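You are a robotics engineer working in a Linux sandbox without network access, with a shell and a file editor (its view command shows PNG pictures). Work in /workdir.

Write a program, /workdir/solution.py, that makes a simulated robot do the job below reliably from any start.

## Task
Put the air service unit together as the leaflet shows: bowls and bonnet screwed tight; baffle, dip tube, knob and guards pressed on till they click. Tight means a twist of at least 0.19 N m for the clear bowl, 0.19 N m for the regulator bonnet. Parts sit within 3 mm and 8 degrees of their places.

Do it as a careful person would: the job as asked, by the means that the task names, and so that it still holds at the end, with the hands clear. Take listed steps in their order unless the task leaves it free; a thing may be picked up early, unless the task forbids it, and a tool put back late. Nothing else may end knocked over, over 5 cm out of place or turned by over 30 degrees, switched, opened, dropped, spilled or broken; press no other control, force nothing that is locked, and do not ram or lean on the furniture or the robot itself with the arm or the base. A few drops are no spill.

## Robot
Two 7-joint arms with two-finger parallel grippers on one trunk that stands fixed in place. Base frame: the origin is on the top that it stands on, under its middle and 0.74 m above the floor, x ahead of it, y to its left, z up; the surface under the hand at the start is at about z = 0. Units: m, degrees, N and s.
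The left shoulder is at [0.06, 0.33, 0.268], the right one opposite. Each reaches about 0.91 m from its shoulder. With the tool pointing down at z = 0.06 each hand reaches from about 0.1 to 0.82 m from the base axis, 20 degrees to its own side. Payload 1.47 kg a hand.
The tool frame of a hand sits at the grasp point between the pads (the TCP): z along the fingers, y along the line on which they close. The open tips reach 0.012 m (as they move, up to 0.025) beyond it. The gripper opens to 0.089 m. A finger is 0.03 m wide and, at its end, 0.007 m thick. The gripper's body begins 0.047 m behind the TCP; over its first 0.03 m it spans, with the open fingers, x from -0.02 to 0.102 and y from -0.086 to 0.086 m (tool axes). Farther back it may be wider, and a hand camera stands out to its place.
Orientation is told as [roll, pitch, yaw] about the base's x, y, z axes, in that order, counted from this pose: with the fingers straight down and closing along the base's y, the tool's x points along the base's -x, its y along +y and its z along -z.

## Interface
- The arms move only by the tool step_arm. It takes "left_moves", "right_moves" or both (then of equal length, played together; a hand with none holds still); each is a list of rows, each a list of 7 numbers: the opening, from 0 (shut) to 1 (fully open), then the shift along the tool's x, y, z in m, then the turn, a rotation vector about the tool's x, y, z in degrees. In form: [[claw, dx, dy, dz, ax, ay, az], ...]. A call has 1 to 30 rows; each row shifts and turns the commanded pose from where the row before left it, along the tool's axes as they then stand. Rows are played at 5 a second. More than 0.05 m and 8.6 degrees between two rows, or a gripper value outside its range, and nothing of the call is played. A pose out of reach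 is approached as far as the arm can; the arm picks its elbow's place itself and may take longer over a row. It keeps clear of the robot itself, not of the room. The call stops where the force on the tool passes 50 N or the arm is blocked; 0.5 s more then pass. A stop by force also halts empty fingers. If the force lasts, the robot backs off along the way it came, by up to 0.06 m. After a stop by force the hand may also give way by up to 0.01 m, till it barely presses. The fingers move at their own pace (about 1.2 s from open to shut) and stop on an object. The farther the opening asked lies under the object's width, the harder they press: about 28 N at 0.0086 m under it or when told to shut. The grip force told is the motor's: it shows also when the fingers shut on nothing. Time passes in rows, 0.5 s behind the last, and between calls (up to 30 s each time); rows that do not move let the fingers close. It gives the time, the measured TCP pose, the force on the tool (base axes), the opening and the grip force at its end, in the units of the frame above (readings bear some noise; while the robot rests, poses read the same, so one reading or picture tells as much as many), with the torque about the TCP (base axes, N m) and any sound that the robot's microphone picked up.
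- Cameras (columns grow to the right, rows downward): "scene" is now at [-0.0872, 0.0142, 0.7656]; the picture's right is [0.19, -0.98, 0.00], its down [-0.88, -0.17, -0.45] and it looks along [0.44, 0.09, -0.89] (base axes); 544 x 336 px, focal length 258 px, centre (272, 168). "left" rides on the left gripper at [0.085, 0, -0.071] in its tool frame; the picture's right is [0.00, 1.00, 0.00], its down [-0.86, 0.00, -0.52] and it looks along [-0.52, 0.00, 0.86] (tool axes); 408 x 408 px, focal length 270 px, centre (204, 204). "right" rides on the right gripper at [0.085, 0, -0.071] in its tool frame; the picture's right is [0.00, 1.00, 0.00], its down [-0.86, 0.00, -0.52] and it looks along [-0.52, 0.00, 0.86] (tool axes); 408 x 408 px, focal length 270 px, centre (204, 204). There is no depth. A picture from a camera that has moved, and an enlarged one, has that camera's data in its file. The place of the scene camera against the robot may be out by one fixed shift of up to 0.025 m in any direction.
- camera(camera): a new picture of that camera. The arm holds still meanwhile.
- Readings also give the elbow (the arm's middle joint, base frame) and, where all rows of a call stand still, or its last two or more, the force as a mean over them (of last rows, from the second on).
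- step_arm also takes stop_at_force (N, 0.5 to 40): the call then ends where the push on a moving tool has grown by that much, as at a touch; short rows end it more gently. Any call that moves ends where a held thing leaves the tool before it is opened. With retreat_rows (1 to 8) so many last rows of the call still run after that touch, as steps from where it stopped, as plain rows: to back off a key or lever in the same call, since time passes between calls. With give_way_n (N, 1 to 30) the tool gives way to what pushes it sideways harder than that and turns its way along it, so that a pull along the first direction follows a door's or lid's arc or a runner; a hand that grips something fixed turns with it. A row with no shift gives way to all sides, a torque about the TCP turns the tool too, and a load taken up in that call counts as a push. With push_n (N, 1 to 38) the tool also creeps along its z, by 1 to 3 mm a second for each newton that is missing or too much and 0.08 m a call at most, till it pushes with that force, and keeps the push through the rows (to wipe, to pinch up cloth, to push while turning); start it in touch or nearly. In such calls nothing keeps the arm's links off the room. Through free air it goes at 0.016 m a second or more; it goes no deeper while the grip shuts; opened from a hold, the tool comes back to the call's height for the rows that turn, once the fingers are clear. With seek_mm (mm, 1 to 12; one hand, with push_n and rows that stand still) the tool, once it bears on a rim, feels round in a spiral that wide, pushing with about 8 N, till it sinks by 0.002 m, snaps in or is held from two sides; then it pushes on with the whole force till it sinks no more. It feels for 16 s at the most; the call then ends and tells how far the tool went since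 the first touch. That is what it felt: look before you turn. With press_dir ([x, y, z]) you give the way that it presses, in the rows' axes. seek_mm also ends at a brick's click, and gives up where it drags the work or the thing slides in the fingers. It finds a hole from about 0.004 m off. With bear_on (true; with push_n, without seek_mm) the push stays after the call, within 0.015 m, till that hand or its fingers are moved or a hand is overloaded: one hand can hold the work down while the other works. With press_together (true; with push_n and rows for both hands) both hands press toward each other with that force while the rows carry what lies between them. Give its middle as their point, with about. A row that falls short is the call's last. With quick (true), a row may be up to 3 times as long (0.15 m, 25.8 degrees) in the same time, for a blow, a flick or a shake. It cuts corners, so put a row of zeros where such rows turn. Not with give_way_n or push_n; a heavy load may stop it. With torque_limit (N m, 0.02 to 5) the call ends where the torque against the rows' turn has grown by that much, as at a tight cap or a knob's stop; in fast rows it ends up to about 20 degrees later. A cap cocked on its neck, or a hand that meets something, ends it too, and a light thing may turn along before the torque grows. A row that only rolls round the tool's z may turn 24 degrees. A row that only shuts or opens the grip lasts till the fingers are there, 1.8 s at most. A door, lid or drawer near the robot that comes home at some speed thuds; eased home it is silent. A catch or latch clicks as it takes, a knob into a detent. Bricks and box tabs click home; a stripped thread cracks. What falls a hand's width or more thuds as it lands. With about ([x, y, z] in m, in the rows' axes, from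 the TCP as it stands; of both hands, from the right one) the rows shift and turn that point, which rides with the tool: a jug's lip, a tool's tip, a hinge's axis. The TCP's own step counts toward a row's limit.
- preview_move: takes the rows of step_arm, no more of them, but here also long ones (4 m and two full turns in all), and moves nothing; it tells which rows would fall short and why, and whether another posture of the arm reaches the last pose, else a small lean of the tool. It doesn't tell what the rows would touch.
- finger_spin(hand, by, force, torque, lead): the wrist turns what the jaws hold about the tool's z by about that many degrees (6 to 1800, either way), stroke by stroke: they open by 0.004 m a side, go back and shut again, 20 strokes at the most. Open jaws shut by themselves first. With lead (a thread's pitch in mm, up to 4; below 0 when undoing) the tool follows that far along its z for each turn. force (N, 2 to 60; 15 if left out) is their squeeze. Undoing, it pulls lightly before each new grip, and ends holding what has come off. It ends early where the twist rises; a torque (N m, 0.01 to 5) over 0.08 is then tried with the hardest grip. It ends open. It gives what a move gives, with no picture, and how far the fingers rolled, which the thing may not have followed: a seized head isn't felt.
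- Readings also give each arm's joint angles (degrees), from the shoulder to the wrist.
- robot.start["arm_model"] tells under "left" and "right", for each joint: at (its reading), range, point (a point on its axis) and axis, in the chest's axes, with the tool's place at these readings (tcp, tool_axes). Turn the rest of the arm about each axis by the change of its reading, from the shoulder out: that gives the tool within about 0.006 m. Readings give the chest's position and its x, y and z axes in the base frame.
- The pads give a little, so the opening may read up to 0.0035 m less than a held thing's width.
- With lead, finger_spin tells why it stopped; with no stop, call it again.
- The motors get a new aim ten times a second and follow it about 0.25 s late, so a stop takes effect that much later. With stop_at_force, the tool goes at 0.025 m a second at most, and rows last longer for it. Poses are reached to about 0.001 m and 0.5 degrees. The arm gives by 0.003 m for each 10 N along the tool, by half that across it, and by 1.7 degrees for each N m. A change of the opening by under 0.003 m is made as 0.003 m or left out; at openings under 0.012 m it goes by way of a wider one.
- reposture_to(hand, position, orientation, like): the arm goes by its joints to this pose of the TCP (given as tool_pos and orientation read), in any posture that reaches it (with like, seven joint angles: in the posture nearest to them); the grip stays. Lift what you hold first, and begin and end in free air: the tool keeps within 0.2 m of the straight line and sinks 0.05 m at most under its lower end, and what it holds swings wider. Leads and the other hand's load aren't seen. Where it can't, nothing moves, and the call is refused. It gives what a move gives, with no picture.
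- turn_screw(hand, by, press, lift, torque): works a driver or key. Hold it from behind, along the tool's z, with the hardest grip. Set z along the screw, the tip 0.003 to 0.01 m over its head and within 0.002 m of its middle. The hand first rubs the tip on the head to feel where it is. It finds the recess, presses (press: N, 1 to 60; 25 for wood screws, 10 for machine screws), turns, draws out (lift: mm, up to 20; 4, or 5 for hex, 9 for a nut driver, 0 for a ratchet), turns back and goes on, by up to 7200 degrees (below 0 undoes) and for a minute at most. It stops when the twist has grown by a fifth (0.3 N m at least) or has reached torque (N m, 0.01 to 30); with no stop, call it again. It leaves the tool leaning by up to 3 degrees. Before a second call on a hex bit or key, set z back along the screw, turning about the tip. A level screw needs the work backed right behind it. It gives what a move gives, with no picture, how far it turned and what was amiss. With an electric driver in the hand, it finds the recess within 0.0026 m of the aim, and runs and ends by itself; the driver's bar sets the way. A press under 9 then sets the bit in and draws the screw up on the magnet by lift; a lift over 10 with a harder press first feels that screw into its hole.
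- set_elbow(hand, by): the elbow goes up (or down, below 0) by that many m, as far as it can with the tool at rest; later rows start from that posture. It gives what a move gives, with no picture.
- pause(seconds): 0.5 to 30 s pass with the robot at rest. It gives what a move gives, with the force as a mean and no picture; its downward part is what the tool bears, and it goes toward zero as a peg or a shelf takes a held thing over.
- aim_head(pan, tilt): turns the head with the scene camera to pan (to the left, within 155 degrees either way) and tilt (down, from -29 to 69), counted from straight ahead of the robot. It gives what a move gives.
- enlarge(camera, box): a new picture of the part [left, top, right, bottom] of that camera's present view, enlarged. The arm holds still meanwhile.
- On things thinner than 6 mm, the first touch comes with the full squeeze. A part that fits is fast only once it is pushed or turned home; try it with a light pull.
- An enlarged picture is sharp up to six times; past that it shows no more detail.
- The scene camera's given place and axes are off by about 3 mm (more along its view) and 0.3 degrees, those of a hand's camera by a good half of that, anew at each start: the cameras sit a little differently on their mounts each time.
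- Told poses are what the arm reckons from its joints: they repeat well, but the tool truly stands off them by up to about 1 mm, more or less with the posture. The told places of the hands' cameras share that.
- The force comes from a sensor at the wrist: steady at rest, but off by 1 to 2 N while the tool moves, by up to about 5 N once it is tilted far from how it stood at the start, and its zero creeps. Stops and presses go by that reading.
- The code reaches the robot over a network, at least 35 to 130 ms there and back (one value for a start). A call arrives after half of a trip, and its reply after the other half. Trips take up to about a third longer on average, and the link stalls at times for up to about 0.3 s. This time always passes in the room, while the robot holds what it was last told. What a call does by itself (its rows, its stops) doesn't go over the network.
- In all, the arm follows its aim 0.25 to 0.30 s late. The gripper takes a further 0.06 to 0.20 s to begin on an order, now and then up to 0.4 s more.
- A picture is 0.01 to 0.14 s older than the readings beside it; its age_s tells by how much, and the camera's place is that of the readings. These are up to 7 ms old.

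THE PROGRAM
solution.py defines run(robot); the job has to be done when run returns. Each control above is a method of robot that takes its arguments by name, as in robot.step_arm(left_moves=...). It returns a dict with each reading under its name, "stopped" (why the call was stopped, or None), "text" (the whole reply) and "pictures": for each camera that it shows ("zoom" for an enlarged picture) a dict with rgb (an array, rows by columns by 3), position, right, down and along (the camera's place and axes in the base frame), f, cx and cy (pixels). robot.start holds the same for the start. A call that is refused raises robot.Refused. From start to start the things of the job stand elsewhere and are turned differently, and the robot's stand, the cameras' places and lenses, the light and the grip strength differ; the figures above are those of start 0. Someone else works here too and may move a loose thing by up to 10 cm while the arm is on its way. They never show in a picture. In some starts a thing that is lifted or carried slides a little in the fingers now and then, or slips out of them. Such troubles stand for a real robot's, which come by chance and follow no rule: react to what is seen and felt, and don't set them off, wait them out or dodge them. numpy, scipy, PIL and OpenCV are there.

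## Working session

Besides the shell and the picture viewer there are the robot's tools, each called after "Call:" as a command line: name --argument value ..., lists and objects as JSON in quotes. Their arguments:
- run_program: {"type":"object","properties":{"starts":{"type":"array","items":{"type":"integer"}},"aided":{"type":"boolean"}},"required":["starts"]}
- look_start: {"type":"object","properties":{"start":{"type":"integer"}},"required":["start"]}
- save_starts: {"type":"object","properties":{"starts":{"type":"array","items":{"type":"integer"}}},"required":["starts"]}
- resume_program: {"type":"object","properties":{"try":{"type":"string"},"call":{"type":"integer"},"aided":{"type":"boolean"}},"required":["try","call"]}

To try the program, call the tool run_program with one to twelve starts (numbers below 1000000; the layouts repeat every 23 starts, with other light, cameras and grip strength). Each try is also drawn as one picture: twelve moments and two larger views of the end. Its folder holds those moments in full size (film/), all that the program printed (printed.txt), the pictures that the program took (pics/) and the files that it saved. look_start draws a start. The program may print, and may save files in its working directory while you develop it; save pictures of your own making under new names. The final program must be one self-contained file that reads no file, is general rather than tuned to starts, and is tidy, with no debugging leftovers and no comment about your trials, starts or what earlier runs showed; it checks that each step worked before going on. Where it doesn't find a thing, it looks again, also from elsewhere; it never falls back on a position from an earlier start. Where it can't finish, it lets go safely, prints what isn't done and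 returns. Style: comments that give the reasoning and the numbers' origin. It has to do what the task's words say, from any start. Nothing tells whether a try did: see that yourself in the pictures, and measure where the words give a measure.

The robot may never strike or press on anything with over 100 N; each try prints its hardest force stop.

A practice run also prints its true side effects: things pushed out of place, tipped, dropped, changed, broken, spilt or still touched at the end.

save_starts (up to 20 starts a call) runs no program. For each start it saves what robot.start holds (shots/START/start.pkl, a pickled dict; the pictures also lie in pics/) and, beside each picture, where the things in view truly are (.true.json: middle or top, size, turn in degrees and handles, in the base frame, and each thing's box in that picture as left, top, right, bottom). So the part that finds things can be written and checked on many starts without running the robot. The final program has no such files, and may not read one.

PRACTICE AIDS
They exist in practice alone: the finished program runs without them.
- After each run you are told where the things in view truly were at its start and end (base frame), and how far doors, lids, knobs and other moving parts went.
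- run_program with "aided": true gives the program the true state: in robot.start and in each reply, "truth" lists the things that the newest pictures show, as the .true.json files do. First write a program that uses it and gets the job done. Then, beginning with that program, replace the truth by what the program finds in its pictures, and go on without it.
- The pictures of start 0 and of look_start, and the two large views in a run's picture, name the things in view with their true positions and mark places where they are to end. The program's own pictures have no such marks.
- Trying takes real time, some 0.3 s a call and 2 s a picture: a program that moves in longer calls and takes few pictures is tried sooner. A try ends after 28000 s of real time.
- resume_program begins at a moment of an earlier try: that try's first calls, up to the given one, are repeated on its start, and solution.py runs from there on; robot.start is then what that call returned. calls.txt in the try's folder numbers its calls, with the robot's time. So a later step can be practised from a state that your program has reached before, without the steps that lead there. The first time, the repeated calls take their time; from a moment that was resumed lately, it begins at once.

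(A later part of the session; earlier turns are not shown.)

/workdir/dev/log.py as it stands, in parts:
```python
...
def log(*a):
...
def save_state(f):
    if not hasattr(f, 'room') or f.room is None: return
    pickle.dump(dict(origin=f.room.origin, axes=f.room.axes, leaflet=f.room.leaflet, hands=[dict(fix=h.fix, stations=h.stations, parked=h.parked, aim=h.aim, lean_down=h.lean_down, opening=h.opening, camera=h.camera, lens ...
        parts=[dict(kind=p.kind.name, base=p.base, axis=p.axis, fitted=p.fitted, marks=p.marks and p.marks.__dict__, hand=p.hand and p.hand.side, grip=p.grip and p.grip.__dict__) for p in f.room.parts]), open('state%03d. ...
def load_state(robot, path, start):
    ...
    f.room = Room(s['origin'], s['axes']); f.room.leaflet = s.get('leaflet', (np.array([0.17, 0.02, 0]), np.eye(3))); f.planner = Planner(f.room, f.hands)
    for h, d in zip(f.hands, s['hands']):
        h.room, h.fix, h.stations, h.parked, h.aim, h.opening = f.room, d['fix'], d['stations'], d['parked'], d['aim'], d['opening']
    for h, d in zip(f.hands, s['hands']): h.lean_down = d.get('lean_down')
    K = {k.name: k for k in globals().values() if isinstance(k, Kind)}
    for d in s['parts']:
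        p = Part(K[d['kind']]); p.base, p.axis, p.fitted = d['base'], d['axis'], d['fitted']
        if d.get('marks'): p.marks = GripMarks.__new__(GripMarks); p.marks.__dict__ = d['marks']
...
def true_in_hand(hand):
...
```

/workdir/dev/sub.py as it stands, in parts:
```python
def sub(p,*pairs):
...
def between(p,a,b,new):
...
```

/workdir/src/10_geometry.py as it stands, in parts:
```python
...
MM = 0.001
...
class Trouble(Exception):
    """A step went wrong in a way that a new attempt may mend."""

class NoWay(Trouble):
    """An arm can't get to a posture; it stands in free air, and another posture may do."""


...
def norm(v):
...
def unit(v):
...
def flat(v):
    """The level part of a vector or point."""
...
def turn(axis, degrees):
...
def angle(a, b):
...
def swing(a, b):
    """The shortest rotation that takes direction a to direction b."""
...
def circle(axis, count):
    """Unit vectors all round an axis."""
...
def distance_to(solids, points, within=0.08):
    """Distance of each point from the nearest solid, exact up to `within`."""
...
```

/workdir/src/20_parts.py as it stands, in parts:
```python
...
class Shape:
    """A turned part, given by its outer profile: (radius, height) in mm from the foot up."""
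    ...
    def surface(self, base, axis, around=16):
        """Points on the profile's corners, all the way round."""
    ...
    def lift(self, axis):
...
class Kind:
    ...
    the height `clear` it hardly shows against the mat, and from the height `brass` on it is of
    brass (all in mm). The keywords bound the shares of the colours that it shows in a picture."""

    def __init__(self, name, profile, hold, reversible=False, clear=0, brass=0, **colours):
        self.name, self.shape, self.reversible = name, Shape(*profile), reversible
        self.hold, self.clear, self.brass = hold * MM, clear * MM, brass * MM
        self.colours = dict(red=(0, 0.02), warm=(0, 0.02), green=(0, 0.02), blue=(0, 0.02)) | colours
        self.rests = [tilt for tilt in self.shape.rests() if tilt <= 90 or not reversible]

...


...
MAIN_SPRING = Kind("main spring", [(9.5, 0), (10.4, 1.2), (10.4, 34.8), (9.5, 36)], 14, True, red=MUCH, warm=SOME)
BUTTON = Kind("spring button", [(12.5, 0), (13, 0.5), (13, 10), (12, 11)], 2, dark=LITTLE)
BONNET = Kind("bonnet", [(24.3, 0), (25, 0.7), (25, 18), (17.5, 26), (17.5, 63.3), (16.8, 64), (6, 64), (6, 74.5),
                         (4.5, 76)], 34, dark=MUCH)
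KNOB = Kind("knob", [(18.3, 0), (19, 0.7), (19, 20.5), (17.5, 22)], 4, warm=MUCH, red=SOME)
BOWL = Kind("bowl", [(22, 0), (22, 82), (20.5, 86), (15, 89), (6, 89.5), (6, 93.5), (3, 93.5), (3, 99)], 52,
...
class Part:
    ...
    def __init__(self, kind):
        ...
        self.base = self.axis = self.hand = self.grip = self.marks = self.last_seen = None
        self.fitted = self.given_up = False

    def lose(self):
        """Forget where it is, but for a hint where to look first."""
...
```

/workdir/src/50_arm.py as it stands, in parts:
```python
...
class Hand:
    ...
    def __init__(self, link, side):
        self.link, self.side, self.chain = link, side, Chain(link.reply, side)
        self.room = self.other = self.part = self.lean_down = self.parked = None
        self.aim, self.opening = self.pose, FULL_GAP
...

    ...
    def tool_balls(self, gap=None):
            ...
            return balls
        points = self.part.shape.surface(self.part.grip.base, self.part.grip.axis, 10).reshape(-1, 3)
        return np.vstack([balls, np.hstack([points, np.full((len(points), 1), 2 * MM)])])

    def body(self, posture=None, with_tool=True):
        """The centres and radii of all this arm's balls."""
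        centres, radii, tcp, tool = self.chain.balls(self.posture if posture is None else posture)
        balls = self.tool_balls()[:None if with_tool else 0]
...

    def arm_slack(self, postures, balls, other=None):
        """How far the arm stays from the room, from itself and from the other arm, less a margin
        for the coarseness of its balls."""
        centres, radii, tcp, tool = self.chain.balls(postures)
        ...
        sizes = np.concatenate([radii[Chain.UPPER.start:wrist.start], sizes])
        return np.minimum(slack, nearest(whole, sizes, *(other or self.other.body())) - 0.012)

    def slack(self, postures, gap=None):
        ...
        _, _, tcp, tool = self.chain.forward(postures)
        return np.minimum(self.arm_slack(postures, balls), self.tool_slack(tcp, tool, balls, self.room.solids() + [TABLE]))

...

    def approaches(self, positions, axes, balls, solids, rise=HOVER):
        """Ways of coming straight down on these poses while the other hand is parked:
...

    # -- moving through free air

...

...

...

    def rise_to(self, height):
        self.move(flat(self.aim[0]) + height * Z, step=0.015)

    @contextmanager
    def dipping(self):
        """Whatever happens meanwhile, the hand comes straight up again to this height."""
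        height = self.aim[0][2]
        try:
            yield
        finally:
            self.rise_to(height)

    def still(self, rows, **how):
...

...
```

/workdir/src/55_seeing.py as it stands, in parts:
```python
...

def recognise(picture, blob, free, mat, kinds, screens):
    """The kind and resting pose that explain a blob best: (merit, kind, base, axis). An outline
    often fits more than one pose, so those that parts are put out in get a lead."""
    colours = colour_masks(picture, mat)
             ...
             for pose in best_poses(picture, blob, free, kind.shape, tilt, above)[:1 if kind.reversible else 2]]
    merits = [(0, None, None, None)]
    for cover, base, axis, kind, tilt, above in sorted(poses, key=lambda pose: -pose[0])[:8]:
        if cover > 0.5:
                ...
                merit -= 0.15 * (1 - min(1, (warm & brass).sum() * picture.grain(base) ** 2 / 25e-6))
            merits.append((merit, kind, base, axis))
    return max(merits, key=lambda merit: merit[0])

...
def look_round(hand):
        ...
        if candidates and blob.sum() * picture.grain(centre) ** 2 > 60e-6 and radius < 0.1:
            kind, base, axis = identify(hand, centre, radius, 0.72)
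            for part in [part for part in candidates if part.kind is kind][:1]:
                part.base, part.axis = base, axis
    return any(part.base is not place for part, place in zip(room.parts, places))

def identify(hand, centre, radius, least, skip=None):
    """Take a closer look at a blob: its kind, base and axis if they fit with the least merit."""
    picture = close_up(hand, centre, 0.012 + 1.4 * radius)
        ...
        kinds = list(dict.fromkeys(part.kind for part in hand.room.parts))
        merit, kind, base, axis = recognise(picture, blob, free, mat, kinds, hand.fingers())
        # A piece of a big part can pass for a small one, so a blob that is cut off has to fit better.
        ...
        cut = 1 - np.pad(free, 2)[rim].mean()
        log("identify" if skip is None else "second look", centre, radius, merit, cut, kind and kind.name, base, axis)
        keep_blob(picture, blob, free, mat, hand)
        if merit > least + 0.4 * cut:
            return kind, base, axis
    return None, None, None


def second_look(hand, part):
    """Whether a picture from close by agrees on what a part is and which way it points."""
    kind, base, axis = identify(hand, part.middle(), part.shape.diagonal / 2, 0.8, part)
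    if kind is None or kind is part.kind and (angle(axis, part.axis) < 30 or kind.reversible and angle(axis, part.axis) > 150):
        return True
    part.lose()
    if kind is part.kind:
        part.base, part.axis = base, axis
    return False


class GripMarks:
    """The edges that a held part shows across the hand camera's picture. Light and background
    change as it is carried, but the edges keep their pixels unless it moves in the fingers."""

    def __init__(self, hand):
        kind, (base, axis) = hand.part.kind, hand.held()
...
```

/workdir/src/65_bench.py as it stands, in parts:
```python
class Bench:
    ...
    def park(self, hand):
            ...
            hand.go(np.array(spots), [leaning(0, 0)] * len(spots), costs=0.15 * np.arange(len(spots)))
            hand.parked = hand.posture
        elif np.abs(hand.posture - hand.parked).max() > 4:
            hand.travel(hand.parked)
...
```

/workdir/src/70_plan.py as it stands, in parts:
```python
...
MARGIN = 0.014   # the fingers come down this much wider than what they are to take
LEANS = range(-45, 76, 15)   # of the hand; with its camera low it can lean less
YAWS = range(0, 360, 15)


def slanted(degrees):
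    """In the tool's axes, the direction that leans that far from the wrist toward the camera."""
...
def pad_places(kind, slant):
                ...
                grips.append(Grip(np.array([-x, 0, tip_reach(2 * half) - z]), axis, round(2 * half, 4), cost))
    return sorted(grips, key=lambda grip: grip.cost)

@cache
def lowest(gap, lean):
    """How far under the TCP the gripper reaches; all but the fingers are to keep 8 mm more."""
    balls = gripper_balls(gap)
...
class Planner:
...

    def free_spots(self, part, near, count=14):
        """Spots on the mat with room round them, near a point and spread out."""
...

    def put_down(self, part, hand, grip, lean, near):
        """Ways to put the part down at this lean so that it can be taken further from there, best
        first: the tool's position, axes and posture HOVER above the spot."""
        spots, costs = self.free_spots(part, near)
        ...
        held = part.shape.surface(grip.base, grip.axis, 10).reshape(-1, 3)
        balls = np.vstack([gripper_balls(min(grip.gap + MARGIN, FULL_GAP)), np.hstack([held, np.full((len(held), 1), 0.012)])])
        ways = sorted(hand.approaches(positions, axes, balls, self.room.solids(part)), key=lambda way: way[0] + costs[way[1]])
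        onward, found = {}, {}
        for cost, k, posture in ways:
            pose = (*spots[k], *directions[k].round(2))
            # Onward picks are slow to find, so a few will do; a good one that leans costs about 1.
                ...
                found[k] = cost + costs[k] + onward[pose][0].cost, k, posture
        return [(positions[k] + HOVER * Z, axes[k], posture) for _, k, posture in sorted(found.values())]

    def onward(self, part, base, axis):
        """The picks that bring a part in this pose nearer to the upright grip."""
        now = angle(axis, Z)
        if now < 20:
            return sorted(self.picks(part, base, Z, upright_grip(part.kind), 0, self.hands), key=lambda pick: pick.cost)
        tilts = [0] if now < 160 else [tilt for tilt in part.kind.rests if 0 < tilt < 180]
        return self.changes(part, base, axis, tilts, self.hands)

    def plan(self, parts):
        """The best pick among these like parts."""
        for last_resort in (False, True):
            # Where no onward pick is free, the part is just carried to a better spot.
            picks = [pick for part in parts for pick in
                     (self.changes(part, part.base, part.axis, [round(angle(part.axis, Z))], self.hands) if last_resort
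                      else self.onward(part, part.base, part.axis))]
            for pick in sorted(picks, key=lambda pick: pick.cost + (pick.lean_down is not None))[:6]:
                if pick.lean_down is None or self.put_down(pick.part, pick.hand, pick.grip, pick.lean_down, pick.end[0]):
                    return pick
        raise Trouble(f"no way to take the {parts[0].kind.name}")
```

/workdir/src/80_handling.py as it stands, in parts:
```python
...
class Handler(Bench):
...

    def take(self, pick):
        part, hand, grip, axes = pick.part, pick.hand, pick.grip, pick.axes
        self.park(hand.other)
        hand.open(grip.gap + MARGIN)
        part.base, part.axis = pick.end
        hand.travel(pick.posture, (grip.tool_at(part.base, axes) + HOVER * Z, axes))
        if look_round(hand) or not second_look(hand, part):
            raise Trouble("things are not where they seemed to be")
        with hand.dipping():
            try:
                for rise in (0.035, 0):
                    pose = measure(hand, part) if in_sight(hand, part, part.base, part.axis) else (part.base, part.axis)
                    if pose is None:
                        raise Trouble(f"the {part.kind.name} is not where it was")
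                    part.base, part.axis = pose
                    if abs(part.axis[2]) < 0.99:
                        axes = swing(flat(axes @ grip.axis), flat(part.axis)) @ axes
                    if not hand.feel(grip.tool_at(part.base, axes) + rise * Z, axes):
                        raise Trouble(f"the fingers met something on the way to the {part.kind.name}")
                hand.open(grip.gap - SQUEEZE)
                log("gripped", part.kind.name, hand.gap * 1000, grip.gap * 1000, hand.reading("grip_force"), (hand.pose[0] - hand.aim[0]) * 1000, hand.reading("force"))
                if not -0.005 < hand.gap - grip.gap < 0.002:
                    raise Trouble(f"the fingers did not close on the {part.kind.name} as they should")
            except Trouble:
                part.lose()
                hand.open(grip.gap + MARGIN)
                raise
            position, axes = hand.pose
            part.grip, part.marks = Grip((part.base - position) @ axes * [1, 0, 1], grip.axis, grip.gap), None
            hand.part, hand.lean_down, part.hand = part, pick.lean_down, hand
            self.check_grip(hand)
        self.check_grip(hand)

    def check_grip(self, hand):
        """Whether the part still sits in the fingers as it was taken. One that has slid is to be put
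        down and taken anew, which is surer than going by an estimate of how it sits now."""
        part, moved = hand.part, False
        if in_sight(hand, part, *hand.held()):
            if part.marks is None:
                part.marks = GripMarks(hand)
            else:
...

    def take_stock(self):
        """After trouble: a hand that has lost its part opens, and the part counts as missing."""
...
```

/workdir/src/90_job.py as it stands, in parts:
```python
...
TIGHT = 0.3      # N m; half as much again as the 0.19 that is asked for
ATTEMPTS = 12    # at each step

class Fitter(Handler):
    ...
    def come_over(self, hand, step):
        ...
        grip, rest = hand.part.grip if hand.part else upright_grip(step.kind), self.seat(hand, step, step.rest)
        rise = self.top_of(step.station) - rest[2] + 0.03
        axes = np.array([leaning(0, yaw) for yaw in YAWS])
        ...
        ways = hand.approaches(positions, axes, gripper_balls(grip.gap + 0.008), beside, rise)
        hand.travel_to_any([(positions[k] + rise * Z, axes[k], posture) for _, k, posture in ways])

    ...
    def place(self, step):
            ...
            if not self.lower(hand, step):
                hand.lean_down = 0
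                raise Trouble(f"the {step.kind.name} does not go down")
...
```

View /workdir/pics/a.png

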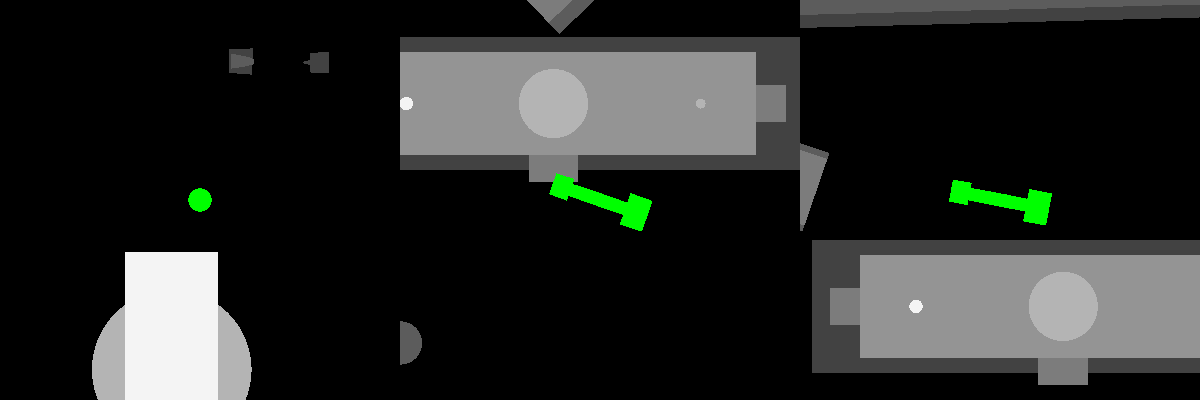

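```bash
cd /workdir && cp -r src tmp/src_027 && cat > tmp/ed.py <<'E'
exec(open('dev/sub.py').read())
# ---- arms
sub('50_arm.py',
("self.room = self.other = self.part = self.lean_down = self.parked = None",
 "self.room = self.other = self.part = self.pick = None\n        self.parked, self.stows = None, []   # where it waits, and the postures in which it could"),
("""        points = self.part.shape.surface(self.part.grip.base, self.part.grip.axis, 10).reshape(-1, 3)
        return np.vstack([balls, np.hstack([points, np.full((len(points), 1), 2 * MM)])])
""","""        points = self.part.shape.surface(self.part.grip.base, self.part.grip.axis, 10).reshape(-1, 3)
        if self.part.slid:   # it may have swung any way between the pads
            points = np.vstack([points @ turn(Y, swung) for swung in range(-90, 91, 30)])[::3]
            points = points[points[:, 2] > -0.04]
        return np.vstack([balls, np.hstack([points, np.full((len(points), 1), 2 * MM)])])
"""),
("def arm_slack(self, postures, balls, other=None):","def arm_slack(self, postures, balls, stows):"),
('''from itself and from the other arm, less a margin
        for the coarseness of its balls."""''','''from itself and from the other arm in each of these
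        postures, less a margin for the coarseness of its balls."""'''),
("return np.minimum(slack, nearest(whole, sizes, *(other or self.other.body())) - 0.012)",
 "return np.minimum(slack, [nearest(whole, sizes, *self.other.body(stow)) - 0.012 for stow in stows])"),
("return np.minimum(self.arm_slack(postures, balls), self.tool_slack(tcp, tool, balls, self.room.solids() + [TABLE]))",
 "return np.minimum(self.arm_slack(postures, balls, [self.other.posture])[0],\n                          self.tool_slack(tcp, tool, balls, self.room.solids() + [TABLE]))"),
("""    def rise_to(self, height):
        self.move(flat(self.aim[0]) + height * Z, step=0.015)

    @contextmanager
    def dipping(self):
        \"\"\"Whatever happens meanwhile, the hand comes straight up again to this height.\"\"\"
        height = self.aim[0][2]
        try:
            yield
        finally:
            self.rise_to(height)
""","""    @contextmanager
    def dipping(self, up=Z):
        \"\"\"Whatever happens meanwhile, the hand comes up again to this height, the given way.\"\"\"
        height = self.aim[0][2]
        try:
            yield
        finally:
            self.move(self.aim[0] + up * (height - self.aim[0][2]) / up[2], step=0.015)
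"""))
between('50_arm.py','    def approaches(','    # -- moving through free air','''    def approaches(self, positions, axes, balls, solids, rises=HOVER * Z, tight=False):
        """Ways of coming down on these poses from `rises` above them while the other hand waits:
        (cost, number of the pose, posture above it, the other's posture), best first. The robot's
        own guard holds an arm back at a slack of 5 mm or so; only a tight spot is worth trying that."""
        rises, slack = np.broadcast_to(rises, positions.shape), np.ones(len(positions))
        for share in np.linspace(0, 1, 5):
            clear = np.flatnonzero(slack > 0.002)
            if len(clear):
                slack[clear] = np.minimum(slack[clear], self.tool_slack((positions + share * rises)[clear], axes[clear], balls, solids))
        clear = np.flatnonzero(slack > (0.002 if tight else 0.004))
        above, which = self.chain.postures((positions + rises)[clear], axes[clear], SWINGS) if len(clear) else ([], [])
        if not len(above):
            return []
        which, stows = clear[which], self.other.stows if tight else [self.other.parked]
        below, good = self.chain.solve(positions[which], axes[which], above, rounds=8)
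        spare = np.minimum(self.arm_slack(above, balls, stows), self.arm_slack(below, balls, stows)).clip(max=0.04)
        stow, spare = spare.argmax(0), spare.max(0)
        good &= (spare > (0 if tight else 0.015)) & (np.abs(above - below).max(1) < 45)
        cost = ((self.strain(above) + self.strain(below)) / 2 + (0.04 - spare) * 25
                + np.maximum(0, 0.015 - spare) * 150 + np.maximum(0, 0.015 - slack[which]) * 120)
        return [(cost[i], which[i], above[i], stows[stow[i]]) for i in np.argsort(cost) if good[i]]

''')
sub('20_parts.py',
("        self.fitted = self.given_up = False\n\n    def lose","        self.fitted = self.given_up = self.slid = False\n\n    def lose"),
("        self.fitted = self.given_up = False\n        if self.hand","        self.fitted = self.given_up = self.slid = False\n        if self.hand"),
("""    brass (all in mm). The keywords bound""","""    brass (all in mm). A cap has a plain top and a hollow foot. The other keywords bound"""),
(""" the shares of the colours that it shows in a picture.\"\"\"

    def __init__(self, name, profile, hold, reversible=False, clear=0, brass=0, **colours):
        self.name, self.shape, self.reversible = name, Shape(*profile), reversible
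""",""" the shares
    of the colours that it shows in a picture.\"\"\"

    def __init__(self, name, profile, hold, reversible=False, clear=0, brass=0, cap=False, **colours):
        self.name, self.shape, self.reversible, self.cap = name, Shape(*profile), reversible, cap
"""),
("(12, 11)], 2, dark","(12, 11)], 2, cap=True, dark"),
("[(18.3, 0), (19, 0.7), (19, 20.5), (17.5, 22)], 4, warm","[(19, 0), (19, 20.5), (17.5, 22)], 4, cap=True, warm"))
# ---- parking
sub('65_bench.py',
("""            hand.parked = hand.posture
        elif""","""            # The upper arm bulges to one side of the shoulder. With the hand farther out it stands
            # upright, and the first and third joints can turn that bulge any way.
            aside = hand.options([hand.aim[0] + [0.12, 0, 0.06]], [hand.aim[1]], swings=(-150, -100, -50, 50, 100, 150))
            hand.parked, hand.stows = hand.posture, [hand.posture] + [posture for _, _, posture in aside]
        elif"""))
# ---- planner
between('70_plan.py','@cache\ndef lowest(','    def free_spots(','''@cache
def floor_balls(gap):
    """The gripper's balls, grown by what they are to keep off the table: 1 mm for the fingers,
    9 mm for the rest."""
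    balls = gripper_balls(gap)
    balls[:, 3] += np.where(balls[:, 2] < -0.04, 0.009, 0.001)
    return balls


def lowest(gap, ups):
    """How far under the TCP the gripper needs room, if these directions of the tool point up."""
    return (floor_balls(gap)[:, 3] - ups @ floor_balls(gap)[:, :3].T).max(-1)


def comes_off(kind, grip, gap, rise):
    """Whether the hand, opened this far, can make this move (in its axes) without touching the part."""
    balls = gripper_balls(gap)
    way = balls[:, :3] + np.linspace(0, 1, 10)[:, None, None] * rise
    return (distance_to(kind.shape.solids(grip.base, grip.axis), way) - balls[:, 3]).min() > 0.3 * (gap - grip.gap)


@cache
def find_grips(kind, slant, leans, tight):
    """Grips at this slant that keep off the table at each of the hand's leans, and from which the
    open hand can rise: the surest, at least 15 mm apart, and for a tight spot also those that
    hold the part farthest out toward each edge of the pads."""
    def free(grip):
        return all(comes_off(kind, grip, grip.gap + MARGIN, HOVER * slanted(lean)) for lean in leans)

    ups = np.array([slanted(lean) for lean in leans])
    lifts = np.array([kind.shape.lift(turn(Y, slant - lean) @ Z) for lean in leans])
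    places = [grip for grip in pad_places(kind, slant) if (lifts - ups @ grip.base > lowest(grip.gap, ups)).all()]
    found = []
    for grip in places:
        if (not found or grip.cost < found[0].cost + 0.7) and all(abs((grip.base - other.base) @ grip.axis) > 0.015 for other in found):
            found += [grip] * free(grip)
    for gap in {grip.gap for grip in found} if tight else ():
        for side in (-90, -45, 135, 180, -135, 90):
            outward = sorted((grip for grip in places if grip.gap == gap), key=lambda grip: grip.cost - 400 * grip.base @ slanted(side))
            grip = next(filter(free, outward))
            found += [grip] * all(norm(grip.base - other.base) > 0.002 for other in found)
    return found


@dataclass
class Pick:
    """One way to take a part that lies at `end` (foot and axis): the hand, opened to `gap`, comes
    to `posture` and goes down by `rise`, while the other one waits at `stow`. If `lean_down` is
    not None, the part is to be put down again at that lean."""
    cost: float
    part: Part
    end: tuple
    hand: Hand
    grip: Grip
    gap: float
    lean: float
    axes: np.ndarray
    rise: np.ndarray
    posture: np.ndarray
    stow: np.ndarray
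    lean_down: float = None

    def position(self):
        return self.grip.tool_at(self.end[0], self.axes)


class Planner:
    """Finds how to get a part into the upright grip. One that lies, or that can't be reached from
    straight above, is first taken with a leaning hand and stood on a free spot."""

    def __init__(self, room, hands):
        self.room, self.hands = room, hands
        self.failures = []   # the picks that went wrong

    def failed(self, position, axes):
        """How many picks much like this one have gone wrong: within 30 mm and some 25 degrees."""
        return sum(norm(position - pick.position()) < 0.03 and norm(axes - pick.axes) < 0.6 for pick in self.failures)

    def picks(self, part, base, axis, grip, lean, tight):
        """The best way for each hand to take the part in this pose, with this grip and lean. In a
        tight spot the fingers open less, and may come in slantwise or rolled round a lying part."""
        gap, solids = grip.gap + (NARROW if tight else MARGIN), self.room.solids(part)
        if abs(axis[2]) > 0.99:
            axes = np.array([leaning(lean, yaw) for yaw in YAWS])
        else:
            toward_camera = (leaning(lean, 0) @ grip.axis)[0] > 0
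            facing = leaning(lean, math.degrees(math.atan2(axis[1], axis[0])) + (0 if toward_camera else 180))
            axes = np.array([turn(axis, roll) @ facing for roll in ROLLS[:None if tight else 1]])
        rises = np.tile(HOVER * Z, (len(axes), 1))
        if tight:
            slantwise = [HOVER * unit(Z - facing[:, 2]) for facing in axes]
            axes, rises = np.vstack([axes, axes]), np.vstack([rises, slantwise])
            fits = grip.tool_at(base, axes)[:, 2] > np.maximum(lowest(gap, axes[:, 2]), lowest(grip.gap, axes[:, 2])) - 0.5 * MM
            free = cache(lambda rise: comes_off(part.kind, grip, gap, np.array(rise)))
            fits &= [free(tuple((rise @ facing).round(4))) for rise, facing in zip(rises, axes)]
            axes, rises = axes[fits], rises[fits]
        positions, found = grip.tool_at(base, axes), []
        for hand in self.hands if len(axes) else ():
            # It counts against a pick if something would stand between the camera and the part.
            sight = np.linspace(positions + axes @ hand.camera[0], base + axis * part.shape.height / 2, 20)
            blind = distance_to(solids, sight).min(0) < 0.008
            options = [Pick(cost + grip.cost + blind[k] + self.failed(positions[k], axes[k]), part, (base, axis), hand,
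                            grip, gap, lean, axes[k], rises[k], posture, stow)
                       for cost, k, posture, stow in hand.approaches(positions, axes, gripper_balls(gap), solids, rises, tight)]
            found += cheapest(options)[:1]
        return found

    def changes(self, part, base, axis, tilts, tight=False):
        """Ways to take the part from this pose such that it can be put down at one of the tilts."""
        kind, found = part.kind, []
        ends = [(base, axis)]
        if kind.reversible and abs(axis[2]) < 0.99:
            ends.append((base + kind.shape.height * axis, -axis))
        for base, axis in ends:
            now = round(angle(axis, Z))
            for lean in LEANS:
                for slant in {lean + now, lean - now}:
                    for lean_down in {(slant + sign * tilt + 180) % 360 - 180 for tilt in tilts for sign in (1, -1)}:
                        for grip in find_grips(kind, slant, (lean, lean_down), tight) if -50 < lean_down < 80 else []:
                            for pick in self.picks(part, base, axis, grip, lean, tight):
                                pick.cost += (lean ** 2 + lean_down ** 2) / 6000
                                pick.lean_down = lean_down
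                                found.append(pick)
        return cheapest(found)

''')
sub('70_plan.py',
("LEANS = range","NARROW = 0.008   # or this much, in a tight spot\nLEANS = range"),
("YAWS = range(0, 360, 15)\n","YAWS = range(0, 360, 15)\nROLLS = (0, -8, 8, -16, 16, -24, 24)\n"),
("def slanted(degrees):","def cheapest(options):\n    return sorted(options, key=lambda option: option.cost)\n\n\ndef slanted(degrees):"),
("    return sorted(grips, key=lambda grip: grip.cost)","    return cheapest(grips)"),
("gripper_balls(min(grip.gap + MARGIN, FULL_GAP)), np.hstack","gripper_balls(grip.gap + MARGIN), np.hstack"),
("for cost, k, posture in ways:\n            pose","for cost, k, posture, _ in ways:\n            pose"))
between('70_plan.py','    def onward(',None,'''    def onward(self, part, base, axis):
        """The picks that bring a part in this pose nearer to the upright grip."""
        now = angle(axis, Z)
        if now < 20:
            return cheapest(self.picks(part, base, Z, upright_grip(part.kind), 0, False))
        return self.changes(part, base, axis, [0] if now < 160 else [tilt for tilt in part.kind.rests if 0 < tilt < 180])

    def carries(self, parts, tight):
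        """The picks that just take one of these parts to a better spot."""
        return [pick for part in parts for pick in self.changes(part, part.base, part.axis, [round(angle(part.axis, Z))], tight)]

    def candidates(self, parts):
        """Lists of picks for these like parts, from the plainest to the last resort. Where picks
        have gone wrong three times, the part had better be moved."""
        yield [pick for part in parts for pick in self.onward(part, part.base, part.axis)
               if sum(norm(failure.end[0] - part.base) < 0.02 for failure in self.failures) < 3]
        yield [pick for pick in self.carries(parts, False) if not self.failed(pick.position(), pick.axes)]
        yield self.carries(parts, True)
        yield self.carries([other for other in self.room.loose() if other not in parts
                            and any(norm(other.middle() - part.middle()) < 0.09 for part in parts)], True)

    def plan(self, parts):
        """The best pick among these like parts."""
        for picks in self.candidates(parts):
            for pick in sorted(picks, key=lambda pick: pick.cost + (pick.lean_down is not None))[:6]:
                if pick.lean_down is None or self.put_down(pick.part, pick.hand, pick.grip, pick.lean_down, pick.end[0]):
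                    return pick
        for part in parts:
            part.lose()   # it may have been misjudged
        raise Trouble(f"no way to take the {parts[0].kind.name}")


''')
# ---- handling
between('80_handling.py','    def take(self, pick):','    def take_stock(','''    def take(self, pick):
        part, hand, grip, axes, up = pick.part, pick.hand, pick.grip, pick.axes, unit(pick.rise)
        if pick.stow is not hand.other.parked:
            self.park(hand)
            hand.other.parked = pick.stow
        self.park(hand.other)
        hand.open(pick.gap)
        part.base, part.axis = pick.end
        hand.travel(pick.posture, (pick.position() + pick.rise, axes))
        if look_round(hand) or not second_look(hand, part):
            raise Surprise
        with hand.dipping(up):
            try:
                for rise in (0.035, 0):
                    pose = measure(hand, part) if in_sight(hand, part, part.base, part.axis) else (part.base, part.axis)
                    if pose is None:
                        raise Surprise
                    part.base, part.axis = pose
                    if abs(part.axis[2]) < 0.99:
                        axes = swing(flat(axes @ grip.axis), flat(part.axis)) @ axes
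                    if not hand.feel(grip.tool_at(part.base, axes) + rise * up, axes):
                        raise Trouble(f"the hand was held up on its way to the {part.kind.name}")
                hand.open(grip.gap - SQUEEZE)
                log("gripped", part.kind.name, hand.gap * 1000, grip.gap * 1000, hand.reading("grip_force"), (hand.pose[0] - hand.aim[0]) * 1000, hand.reading("force"))
                if not -0.005 < hand.gap - grip.gap < 0.002:
                    raise Trouble(f"the fingers did not close on the {part.kind.name} as they should")
            except Trouble:
                part.lose()
                hand.open(pick.gap)
                raise
            position, axes = hand.pose
            part.grip, part.marks = Grip((part.base - position) @ axes * [1, 0, 1], grip.axis, grip.gap), None
            hand.part, hand.pick, part.hand = part, pick, hand
            self.check_grip(hand)
        self.check_grip(hand)

    def check_grip(self, hand):
        """Whether the part still sits in the fingers as it was taken. One that has slid is to be put
        down as it lay and taken anew, which is surer than going by an estimate of how it sits now."""
        part = hand.part
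        if in_sight(hand, part, *hand.held()):
            if part.marks is None:
                part.marks = GripMarks(hand)
            elif part.marks.moved(hand):
                hand.still(5)   # time for the fingers to close, should they be empty
                part.slid, hand.pick.lean_down = True, hand.pick.lean
                log("slid", part.kind.name)
        hand.check_hold()
        return not part.slid

    def let_go(self, hand):
        part = hand.part
        part.base, part.axis = hand.held()
        hand.open(part.grip.gap + MARGIN)
        hand.part = part.hand = None

    def put_down(self, hand):
        """Set the held part on a free spot, feeling for the mat. One that has slid may hang lower
        by up to its length, and may topple when it is let go."""
        part = hand.part
        extra = part.shape.height * part.slid
        hand.travel_to_any(self.planner.put_down(part, hand, part.grip, hand.pick.lean_down, hand.pose[0], HOVER + extra / 2))
        if look_round(hand):
            raise Surprise
        if not self.check_grip(hand) and not extra:
            return
        position = hand.aim[0] - (HOVER + extra / 2) * Z
        with hand.dipping():
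            if not hand.feel(position + (0.015 + extra) * Z) and not part.slid:
                part.slid = True
                raise Trouble(f"the {part.kind.name} met something before the mat")
            hand.feel(position - 0.006 * Z, step=0.002)
            log("put down", part.kind.name, (hand.pose[0] - position) * 1000, hand.reading("force"), true_in_hand(hand))
            hand.check_hold()
            self.let_go(hand)
        tilt = math.radians(min(part.kind.rests, key=lambda rest: abs(rest - angle(part.axis, Z))))
        part.axis = unit(flat(part.axis) + 1e-9 * X) * math.sin(tilt) + Z * math.cos(tilt)
        part.base = flat(part.base) + part.shape.lift(part.axis) * Z
        if part.slid:
            part.lose()

    def fetch(self, kind):
        """Get a part of this kind to hang upright from a hand; returns the hand."""
        for _ in range(10):
            hand = next((hand for hand in self.hands if hand.part), None)
            if hand and hand.pick.lean_down is None:
                return hand
            if hand:
                self.put_down(hand)
                continue
            self.survey(kind)
            pick = self.planner.plan(self.room.at_hand(kind))
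            log("plan", pick.part.kind.name, pick.hand.side, pick.cost, pick.lean, pick.lean_down, pick.grip.base * 1000, pick.grip.gap * 1000, pick.gap * 1000, pick.rise, pick.posture, pick.stow)
            try:
                self.take(pick)
            except Trouble as trouble:
                self.planner.failures += [pick] * (not isinstance(trouble, Surprise))
                raise
        raise Trouble(f"the {kind.name} won't stand up")

''')
sub('10_geometry.py',
("class NoWay(",'''class Surprise(Trouble):
    """A look shows that the plan was made for things that stand otherwise now."""

    def __str__(self):
        return "things are not where they seemed to be"


class NoWay('''))
sub('70_plan.py',
("def put_down(self, part, hand, grip, lean, near):","def put_down(self, part, hand, grip, lean, near, hover=HOVER):"),
("posture HOVER above the spot","posture `hover` above the spot"),
("        ways = sorted(hand.approaches(positions, axes, balls, self.room.solids(part)), key=lambda way: way[0] + costs[way[1]])",
 "        ways = hand.approaches(positions, axes, balls, self.room.solids(part), hover * Z)\n        ways.sort(key=lambda way: way[0] + costs[way[1]])"),
("return [(positions[k] + HOVER * Z, axes[k], posture) for _, k","return [(positions[k] + hover * Z, axes[k], posture) for _, k"))
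sub('90_job.py',
("rise = self.top_of(step.station) - rest[2] + 0.03","rise = (self.top_of(step.station) - rest[2] + 0.03) * Z"),
("[(positions[k] + rise * Z, axes[k], posture) for _, k, posture in ways]","[(positions[k] + rise, axes[k], posture) for _, k, posture, _ in ways]"),
("hand.lean_down = 0","part.slid, hand.pick.lean_down = True, 0"),
("ATTEMPTS = 12 ","ATTEMPTS = 20 "))
# ---- seeing
sub('55_seeing.py',
('def recognise(picture, blob, free, mat, kinds, screens):\n    """The kind and resting pose that explain a blob best: (merit, kind, base, axis). An outline\n    often fits more than one pose, so those that parts are put out in get a lead."""',
'''def wrong_end(picture, shape, base, axis):
    """Whether the end that a cap turns to the camera belies this pose: its top has no edges on it,
    and its hollow foot has. The bar for an edge is set by the grain of the picture."""
    top = np.dot(picture.eye - base, axis) > shape.height / 2
    middle = base + top * shape.height * axis
    if angle(picture.eye - middle, axis if top else -axis) > 68:
        return False
    xx, _, yy = picture.slopes()
    face = picture.patch([middle + 0.8 * shape.radius * circle(axis, 24)])
    return face.any() and top == ((xx + yy)[face] > max(9, 16 * np.median(xx + yy))).mean() > 0.03


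def recognise(picture, blob, free, mat, kinds, screens):
    """The kinds and resting poses that could explain a blob, best first: (merit, kind, base, axis).
    An outline often fits more than one pose, so those that parts are put out in get a lead."""'''),
("return face.any() and top == ((xx + yy)[face] > max(9, 16 * np.median(xx + yy))).mean() > 0.03",
 "return face.any() and top == (((xx + yy)[face] > max(9, 16 * np.median(xx + yy))).mean() > 0.03)"),
("            merits.append((merit, kind, base, axis))\n    return max(merits, key=lambda merit: merit[0])",
 "            if kind.cap and wrong_end(picture, kind.shape, base, axis):\n                merit -= 0.15\n            merits.append((merit, kind, base, axis))\n    return sorted(merits, key=lambda merit: -merit[0])"),
("    merits = [(0, None, None, None)]\n","    merits = []\n"),
("""            kind, base, axis = identify(hand, centre, radius, 0.72)
            for part in [part for part in candidates if part.kind is kind][:1]:
                part.base, part.axis = base, axis
""","""            for _, kind, base, axis in identify(hand, centre, radius, 0.72)[:1]:
                for part in [part for part in candidates if part.kind is kind][:1]:
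                    part.base, part.axis = base, axis
"""),
('"""Take a closer look at a blob: its kind, base and axis if they fit with the least merit."""','"""Take a closer look at a blob: what it could be, if anything fits with the least merit."""'),
("merit, kind, base, axis = recognise(picture, blob, free, mat, kinds, hand.fingers())","guesses = recognise(picture, blob, free, mat, kinds, hand.fingers())"),
('log("identify" if skip is None else "second look", centre, radius, merit, cut, kind and kind.name, base, axis)','log("identify" if skip is None else "second look", centre, radius, cut, *[x for m, k, b, a in guesses[:1] for x in (m, k.name, b, a)])'),
("""        if merit > least + 0.4 * cut:
            return kind, base, axis
    return None, None, None
""","""        if guesses and guesses[0][0] > least + 0.4 * cut:
            return guesses
    return []
"""))
between('55_seeing.py','def second_look(','class GripMarks','''def second_look(hand, part):
    """Whether a picture from close by agrees on what a part is and which way it points; it takes
    a clearly better fit to overrule what was known."""
    guesses = identify(hand, part.middle(), part.shape.diagonal / 2, 0.8, part)
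    for merit, kind, _, axis in guesses:
        off = angle(axis, part.axis)
        if kind is part.kind and (off < 30 or kind.reversible and off > 150) and merit > guesses[0][0] - 0.03:
            return True
    for _, kind, base, axis in guesses[:1]:
        part.lose()
        if kind is part.kind:
            part.base, part.axis = base, axis
    return not guesses


''')
E
python3 tmp/ed.py && python3 - <<'E'
s=open('/workdir/dev/log.py').read()
s=s.replace("lean_down=h.lean_down, ","stows=h.stows, pick=h.pick and dict(lean=h.pick.lean, lean_down=h.pick.lean_down), ")
s=s.replace("    for h, d in zip(f.hands, s['hands']): h.lean_down = d.get('lean_down')\n","""    for h, d in zip(f.hands, s['hands']):
        h.stows = d.get('stows'); h.pick = Pick.__new__(Pick); h.pick.__dict__.update(d.get('pick') or dict(lean=0, lean_down=d.get('lean_down')))
""")
s=s.replace("fitted=p.fitted, marks","fitted=p.fitted, slid=p.slid, marks").replace("p.base, p.axis, p.fitted = d['base'], d['axis'], d['fitted']","p.base, p.axis, p.fitted, p.slid = d['base'], d['axis'], d['fitted'], d.get('slid', False)")
open('/workdir/dev/log.py','w').write(s)
E
./build.sh dev/log.py; cat dev/t_rec.py
```

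```text
2170 solution.py
# re-run recognise on saved identify blobs and compare with the truth saved with them
exec(open('/workdir/solution.py').read()); exec(open('/workdir/dev/util.py').read())
K={k.name:k for k in all_kinds()}; good=[]
for pat in sys.argv[1:]:
  for f in sorted(glob.glob('/workdir/runs/%s/b[0-9]*.pkl'%pat)):
    d=pickle.load(open(f,'rb')); pic=Picture(d['told']); h,w=d['told']['rgb'].shape[:2]
    blob,free,mat=(np.unpackbits(d[k])[:h*w].reshape(h,w)>0 for k in ('blob','free','mat'))
    boxes=[]
    for b in d['boxes']: x=Box((0,0,0),(1,1,1)); x.__dict__.update(b); boxes.append(x)
    merit,kind,base,axis=recognise(pic,blob,free,mat,list(K.values()),boxes)
    rim=grown(np.pad(blob,2),2)&~np.pad(blob,2); cut=1-np.pad(free,2)[rim].mean()
    tr=d['truth']; tr=(tr['things'] if isinstance(tr,dict) else tr) or []
    ok='?'
    if kind and tr:
        mid=base+axis*kind.shape.height/2; t=min(tr,key=lambda t:norm(np.array(t['centre'])-mid))
        ta=turn(Z,t['yaw'])@turn(Y,t['tilt'])@Z; e=norm(flat(np.array(t['centre'])-mid))*1000
        ok='ok' if TRUE.get(t['name'])==kind.name and e<6 and (abs(angle(axis,Z)-t['tilt'])<15 or kind.reversible and abs(180-angle(axis,Z)-t['tilt'])<15) else 'WRONG %s %.0fmm tilt %s'%(t['name'],e,t['tilt'])
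    acc=merit>0.72+0.4*cut
    if ok=='ok' and acc: good.append((round(merit-0.4*cut,2),kind.name))
    else: print(f[-20:-4],kind and kind.name,'%.2f cut %.2f'%(merit,cut),'ACCEPT' if acc else 'reject',ok)
print(len(good),sorted(good)[:12])
```

```bash
cd /workdir && wc -l src/* dev/*.py | tail -60
```

```text
   141 src/10_geometry.py
   143 src/20_parts.py
   194 src/30_edges.py
    89 src/40_room.py
   453 src/50_arm.py
   270 src/55_seeing.py
    91 src/60_setup.py
    71 src/65_bench.py
   255 src/70_plan.py
   178 src/80_handling.py
   193 src/90_job.py
    75 dev/base.py
    38 dev/e1.py
    14 dev/e10.py
    11 dev/e11.py
    15 dev/e12.py
     8 dev/e13.py
    23 dev/e14.py
    39 dev/e2.py
    29 dev/e3.py
    30 dev/e4.py
    20 dev/e5.py
    24 dev/e6.py
    14 dev/e7.py
    17 dev/e8.py
    31 dev/e9.py
    65 dev/kin0.py
    92 dev/log.py
    13 dev/mont.py
    18 dev/ortho.py
    41 dev/ov.py
    27 dev/rect.py
     9 dev/sub.py
     8 dev/t_leaf.py
    19 dev/t_plan.py
    21 dev/t_rec.py
    18 dev/t_state.py
    28 dev/tri.py
    52 dev/util.py
    10 dev/vb.py
     4 dev/vraw.py
  2891 total
```

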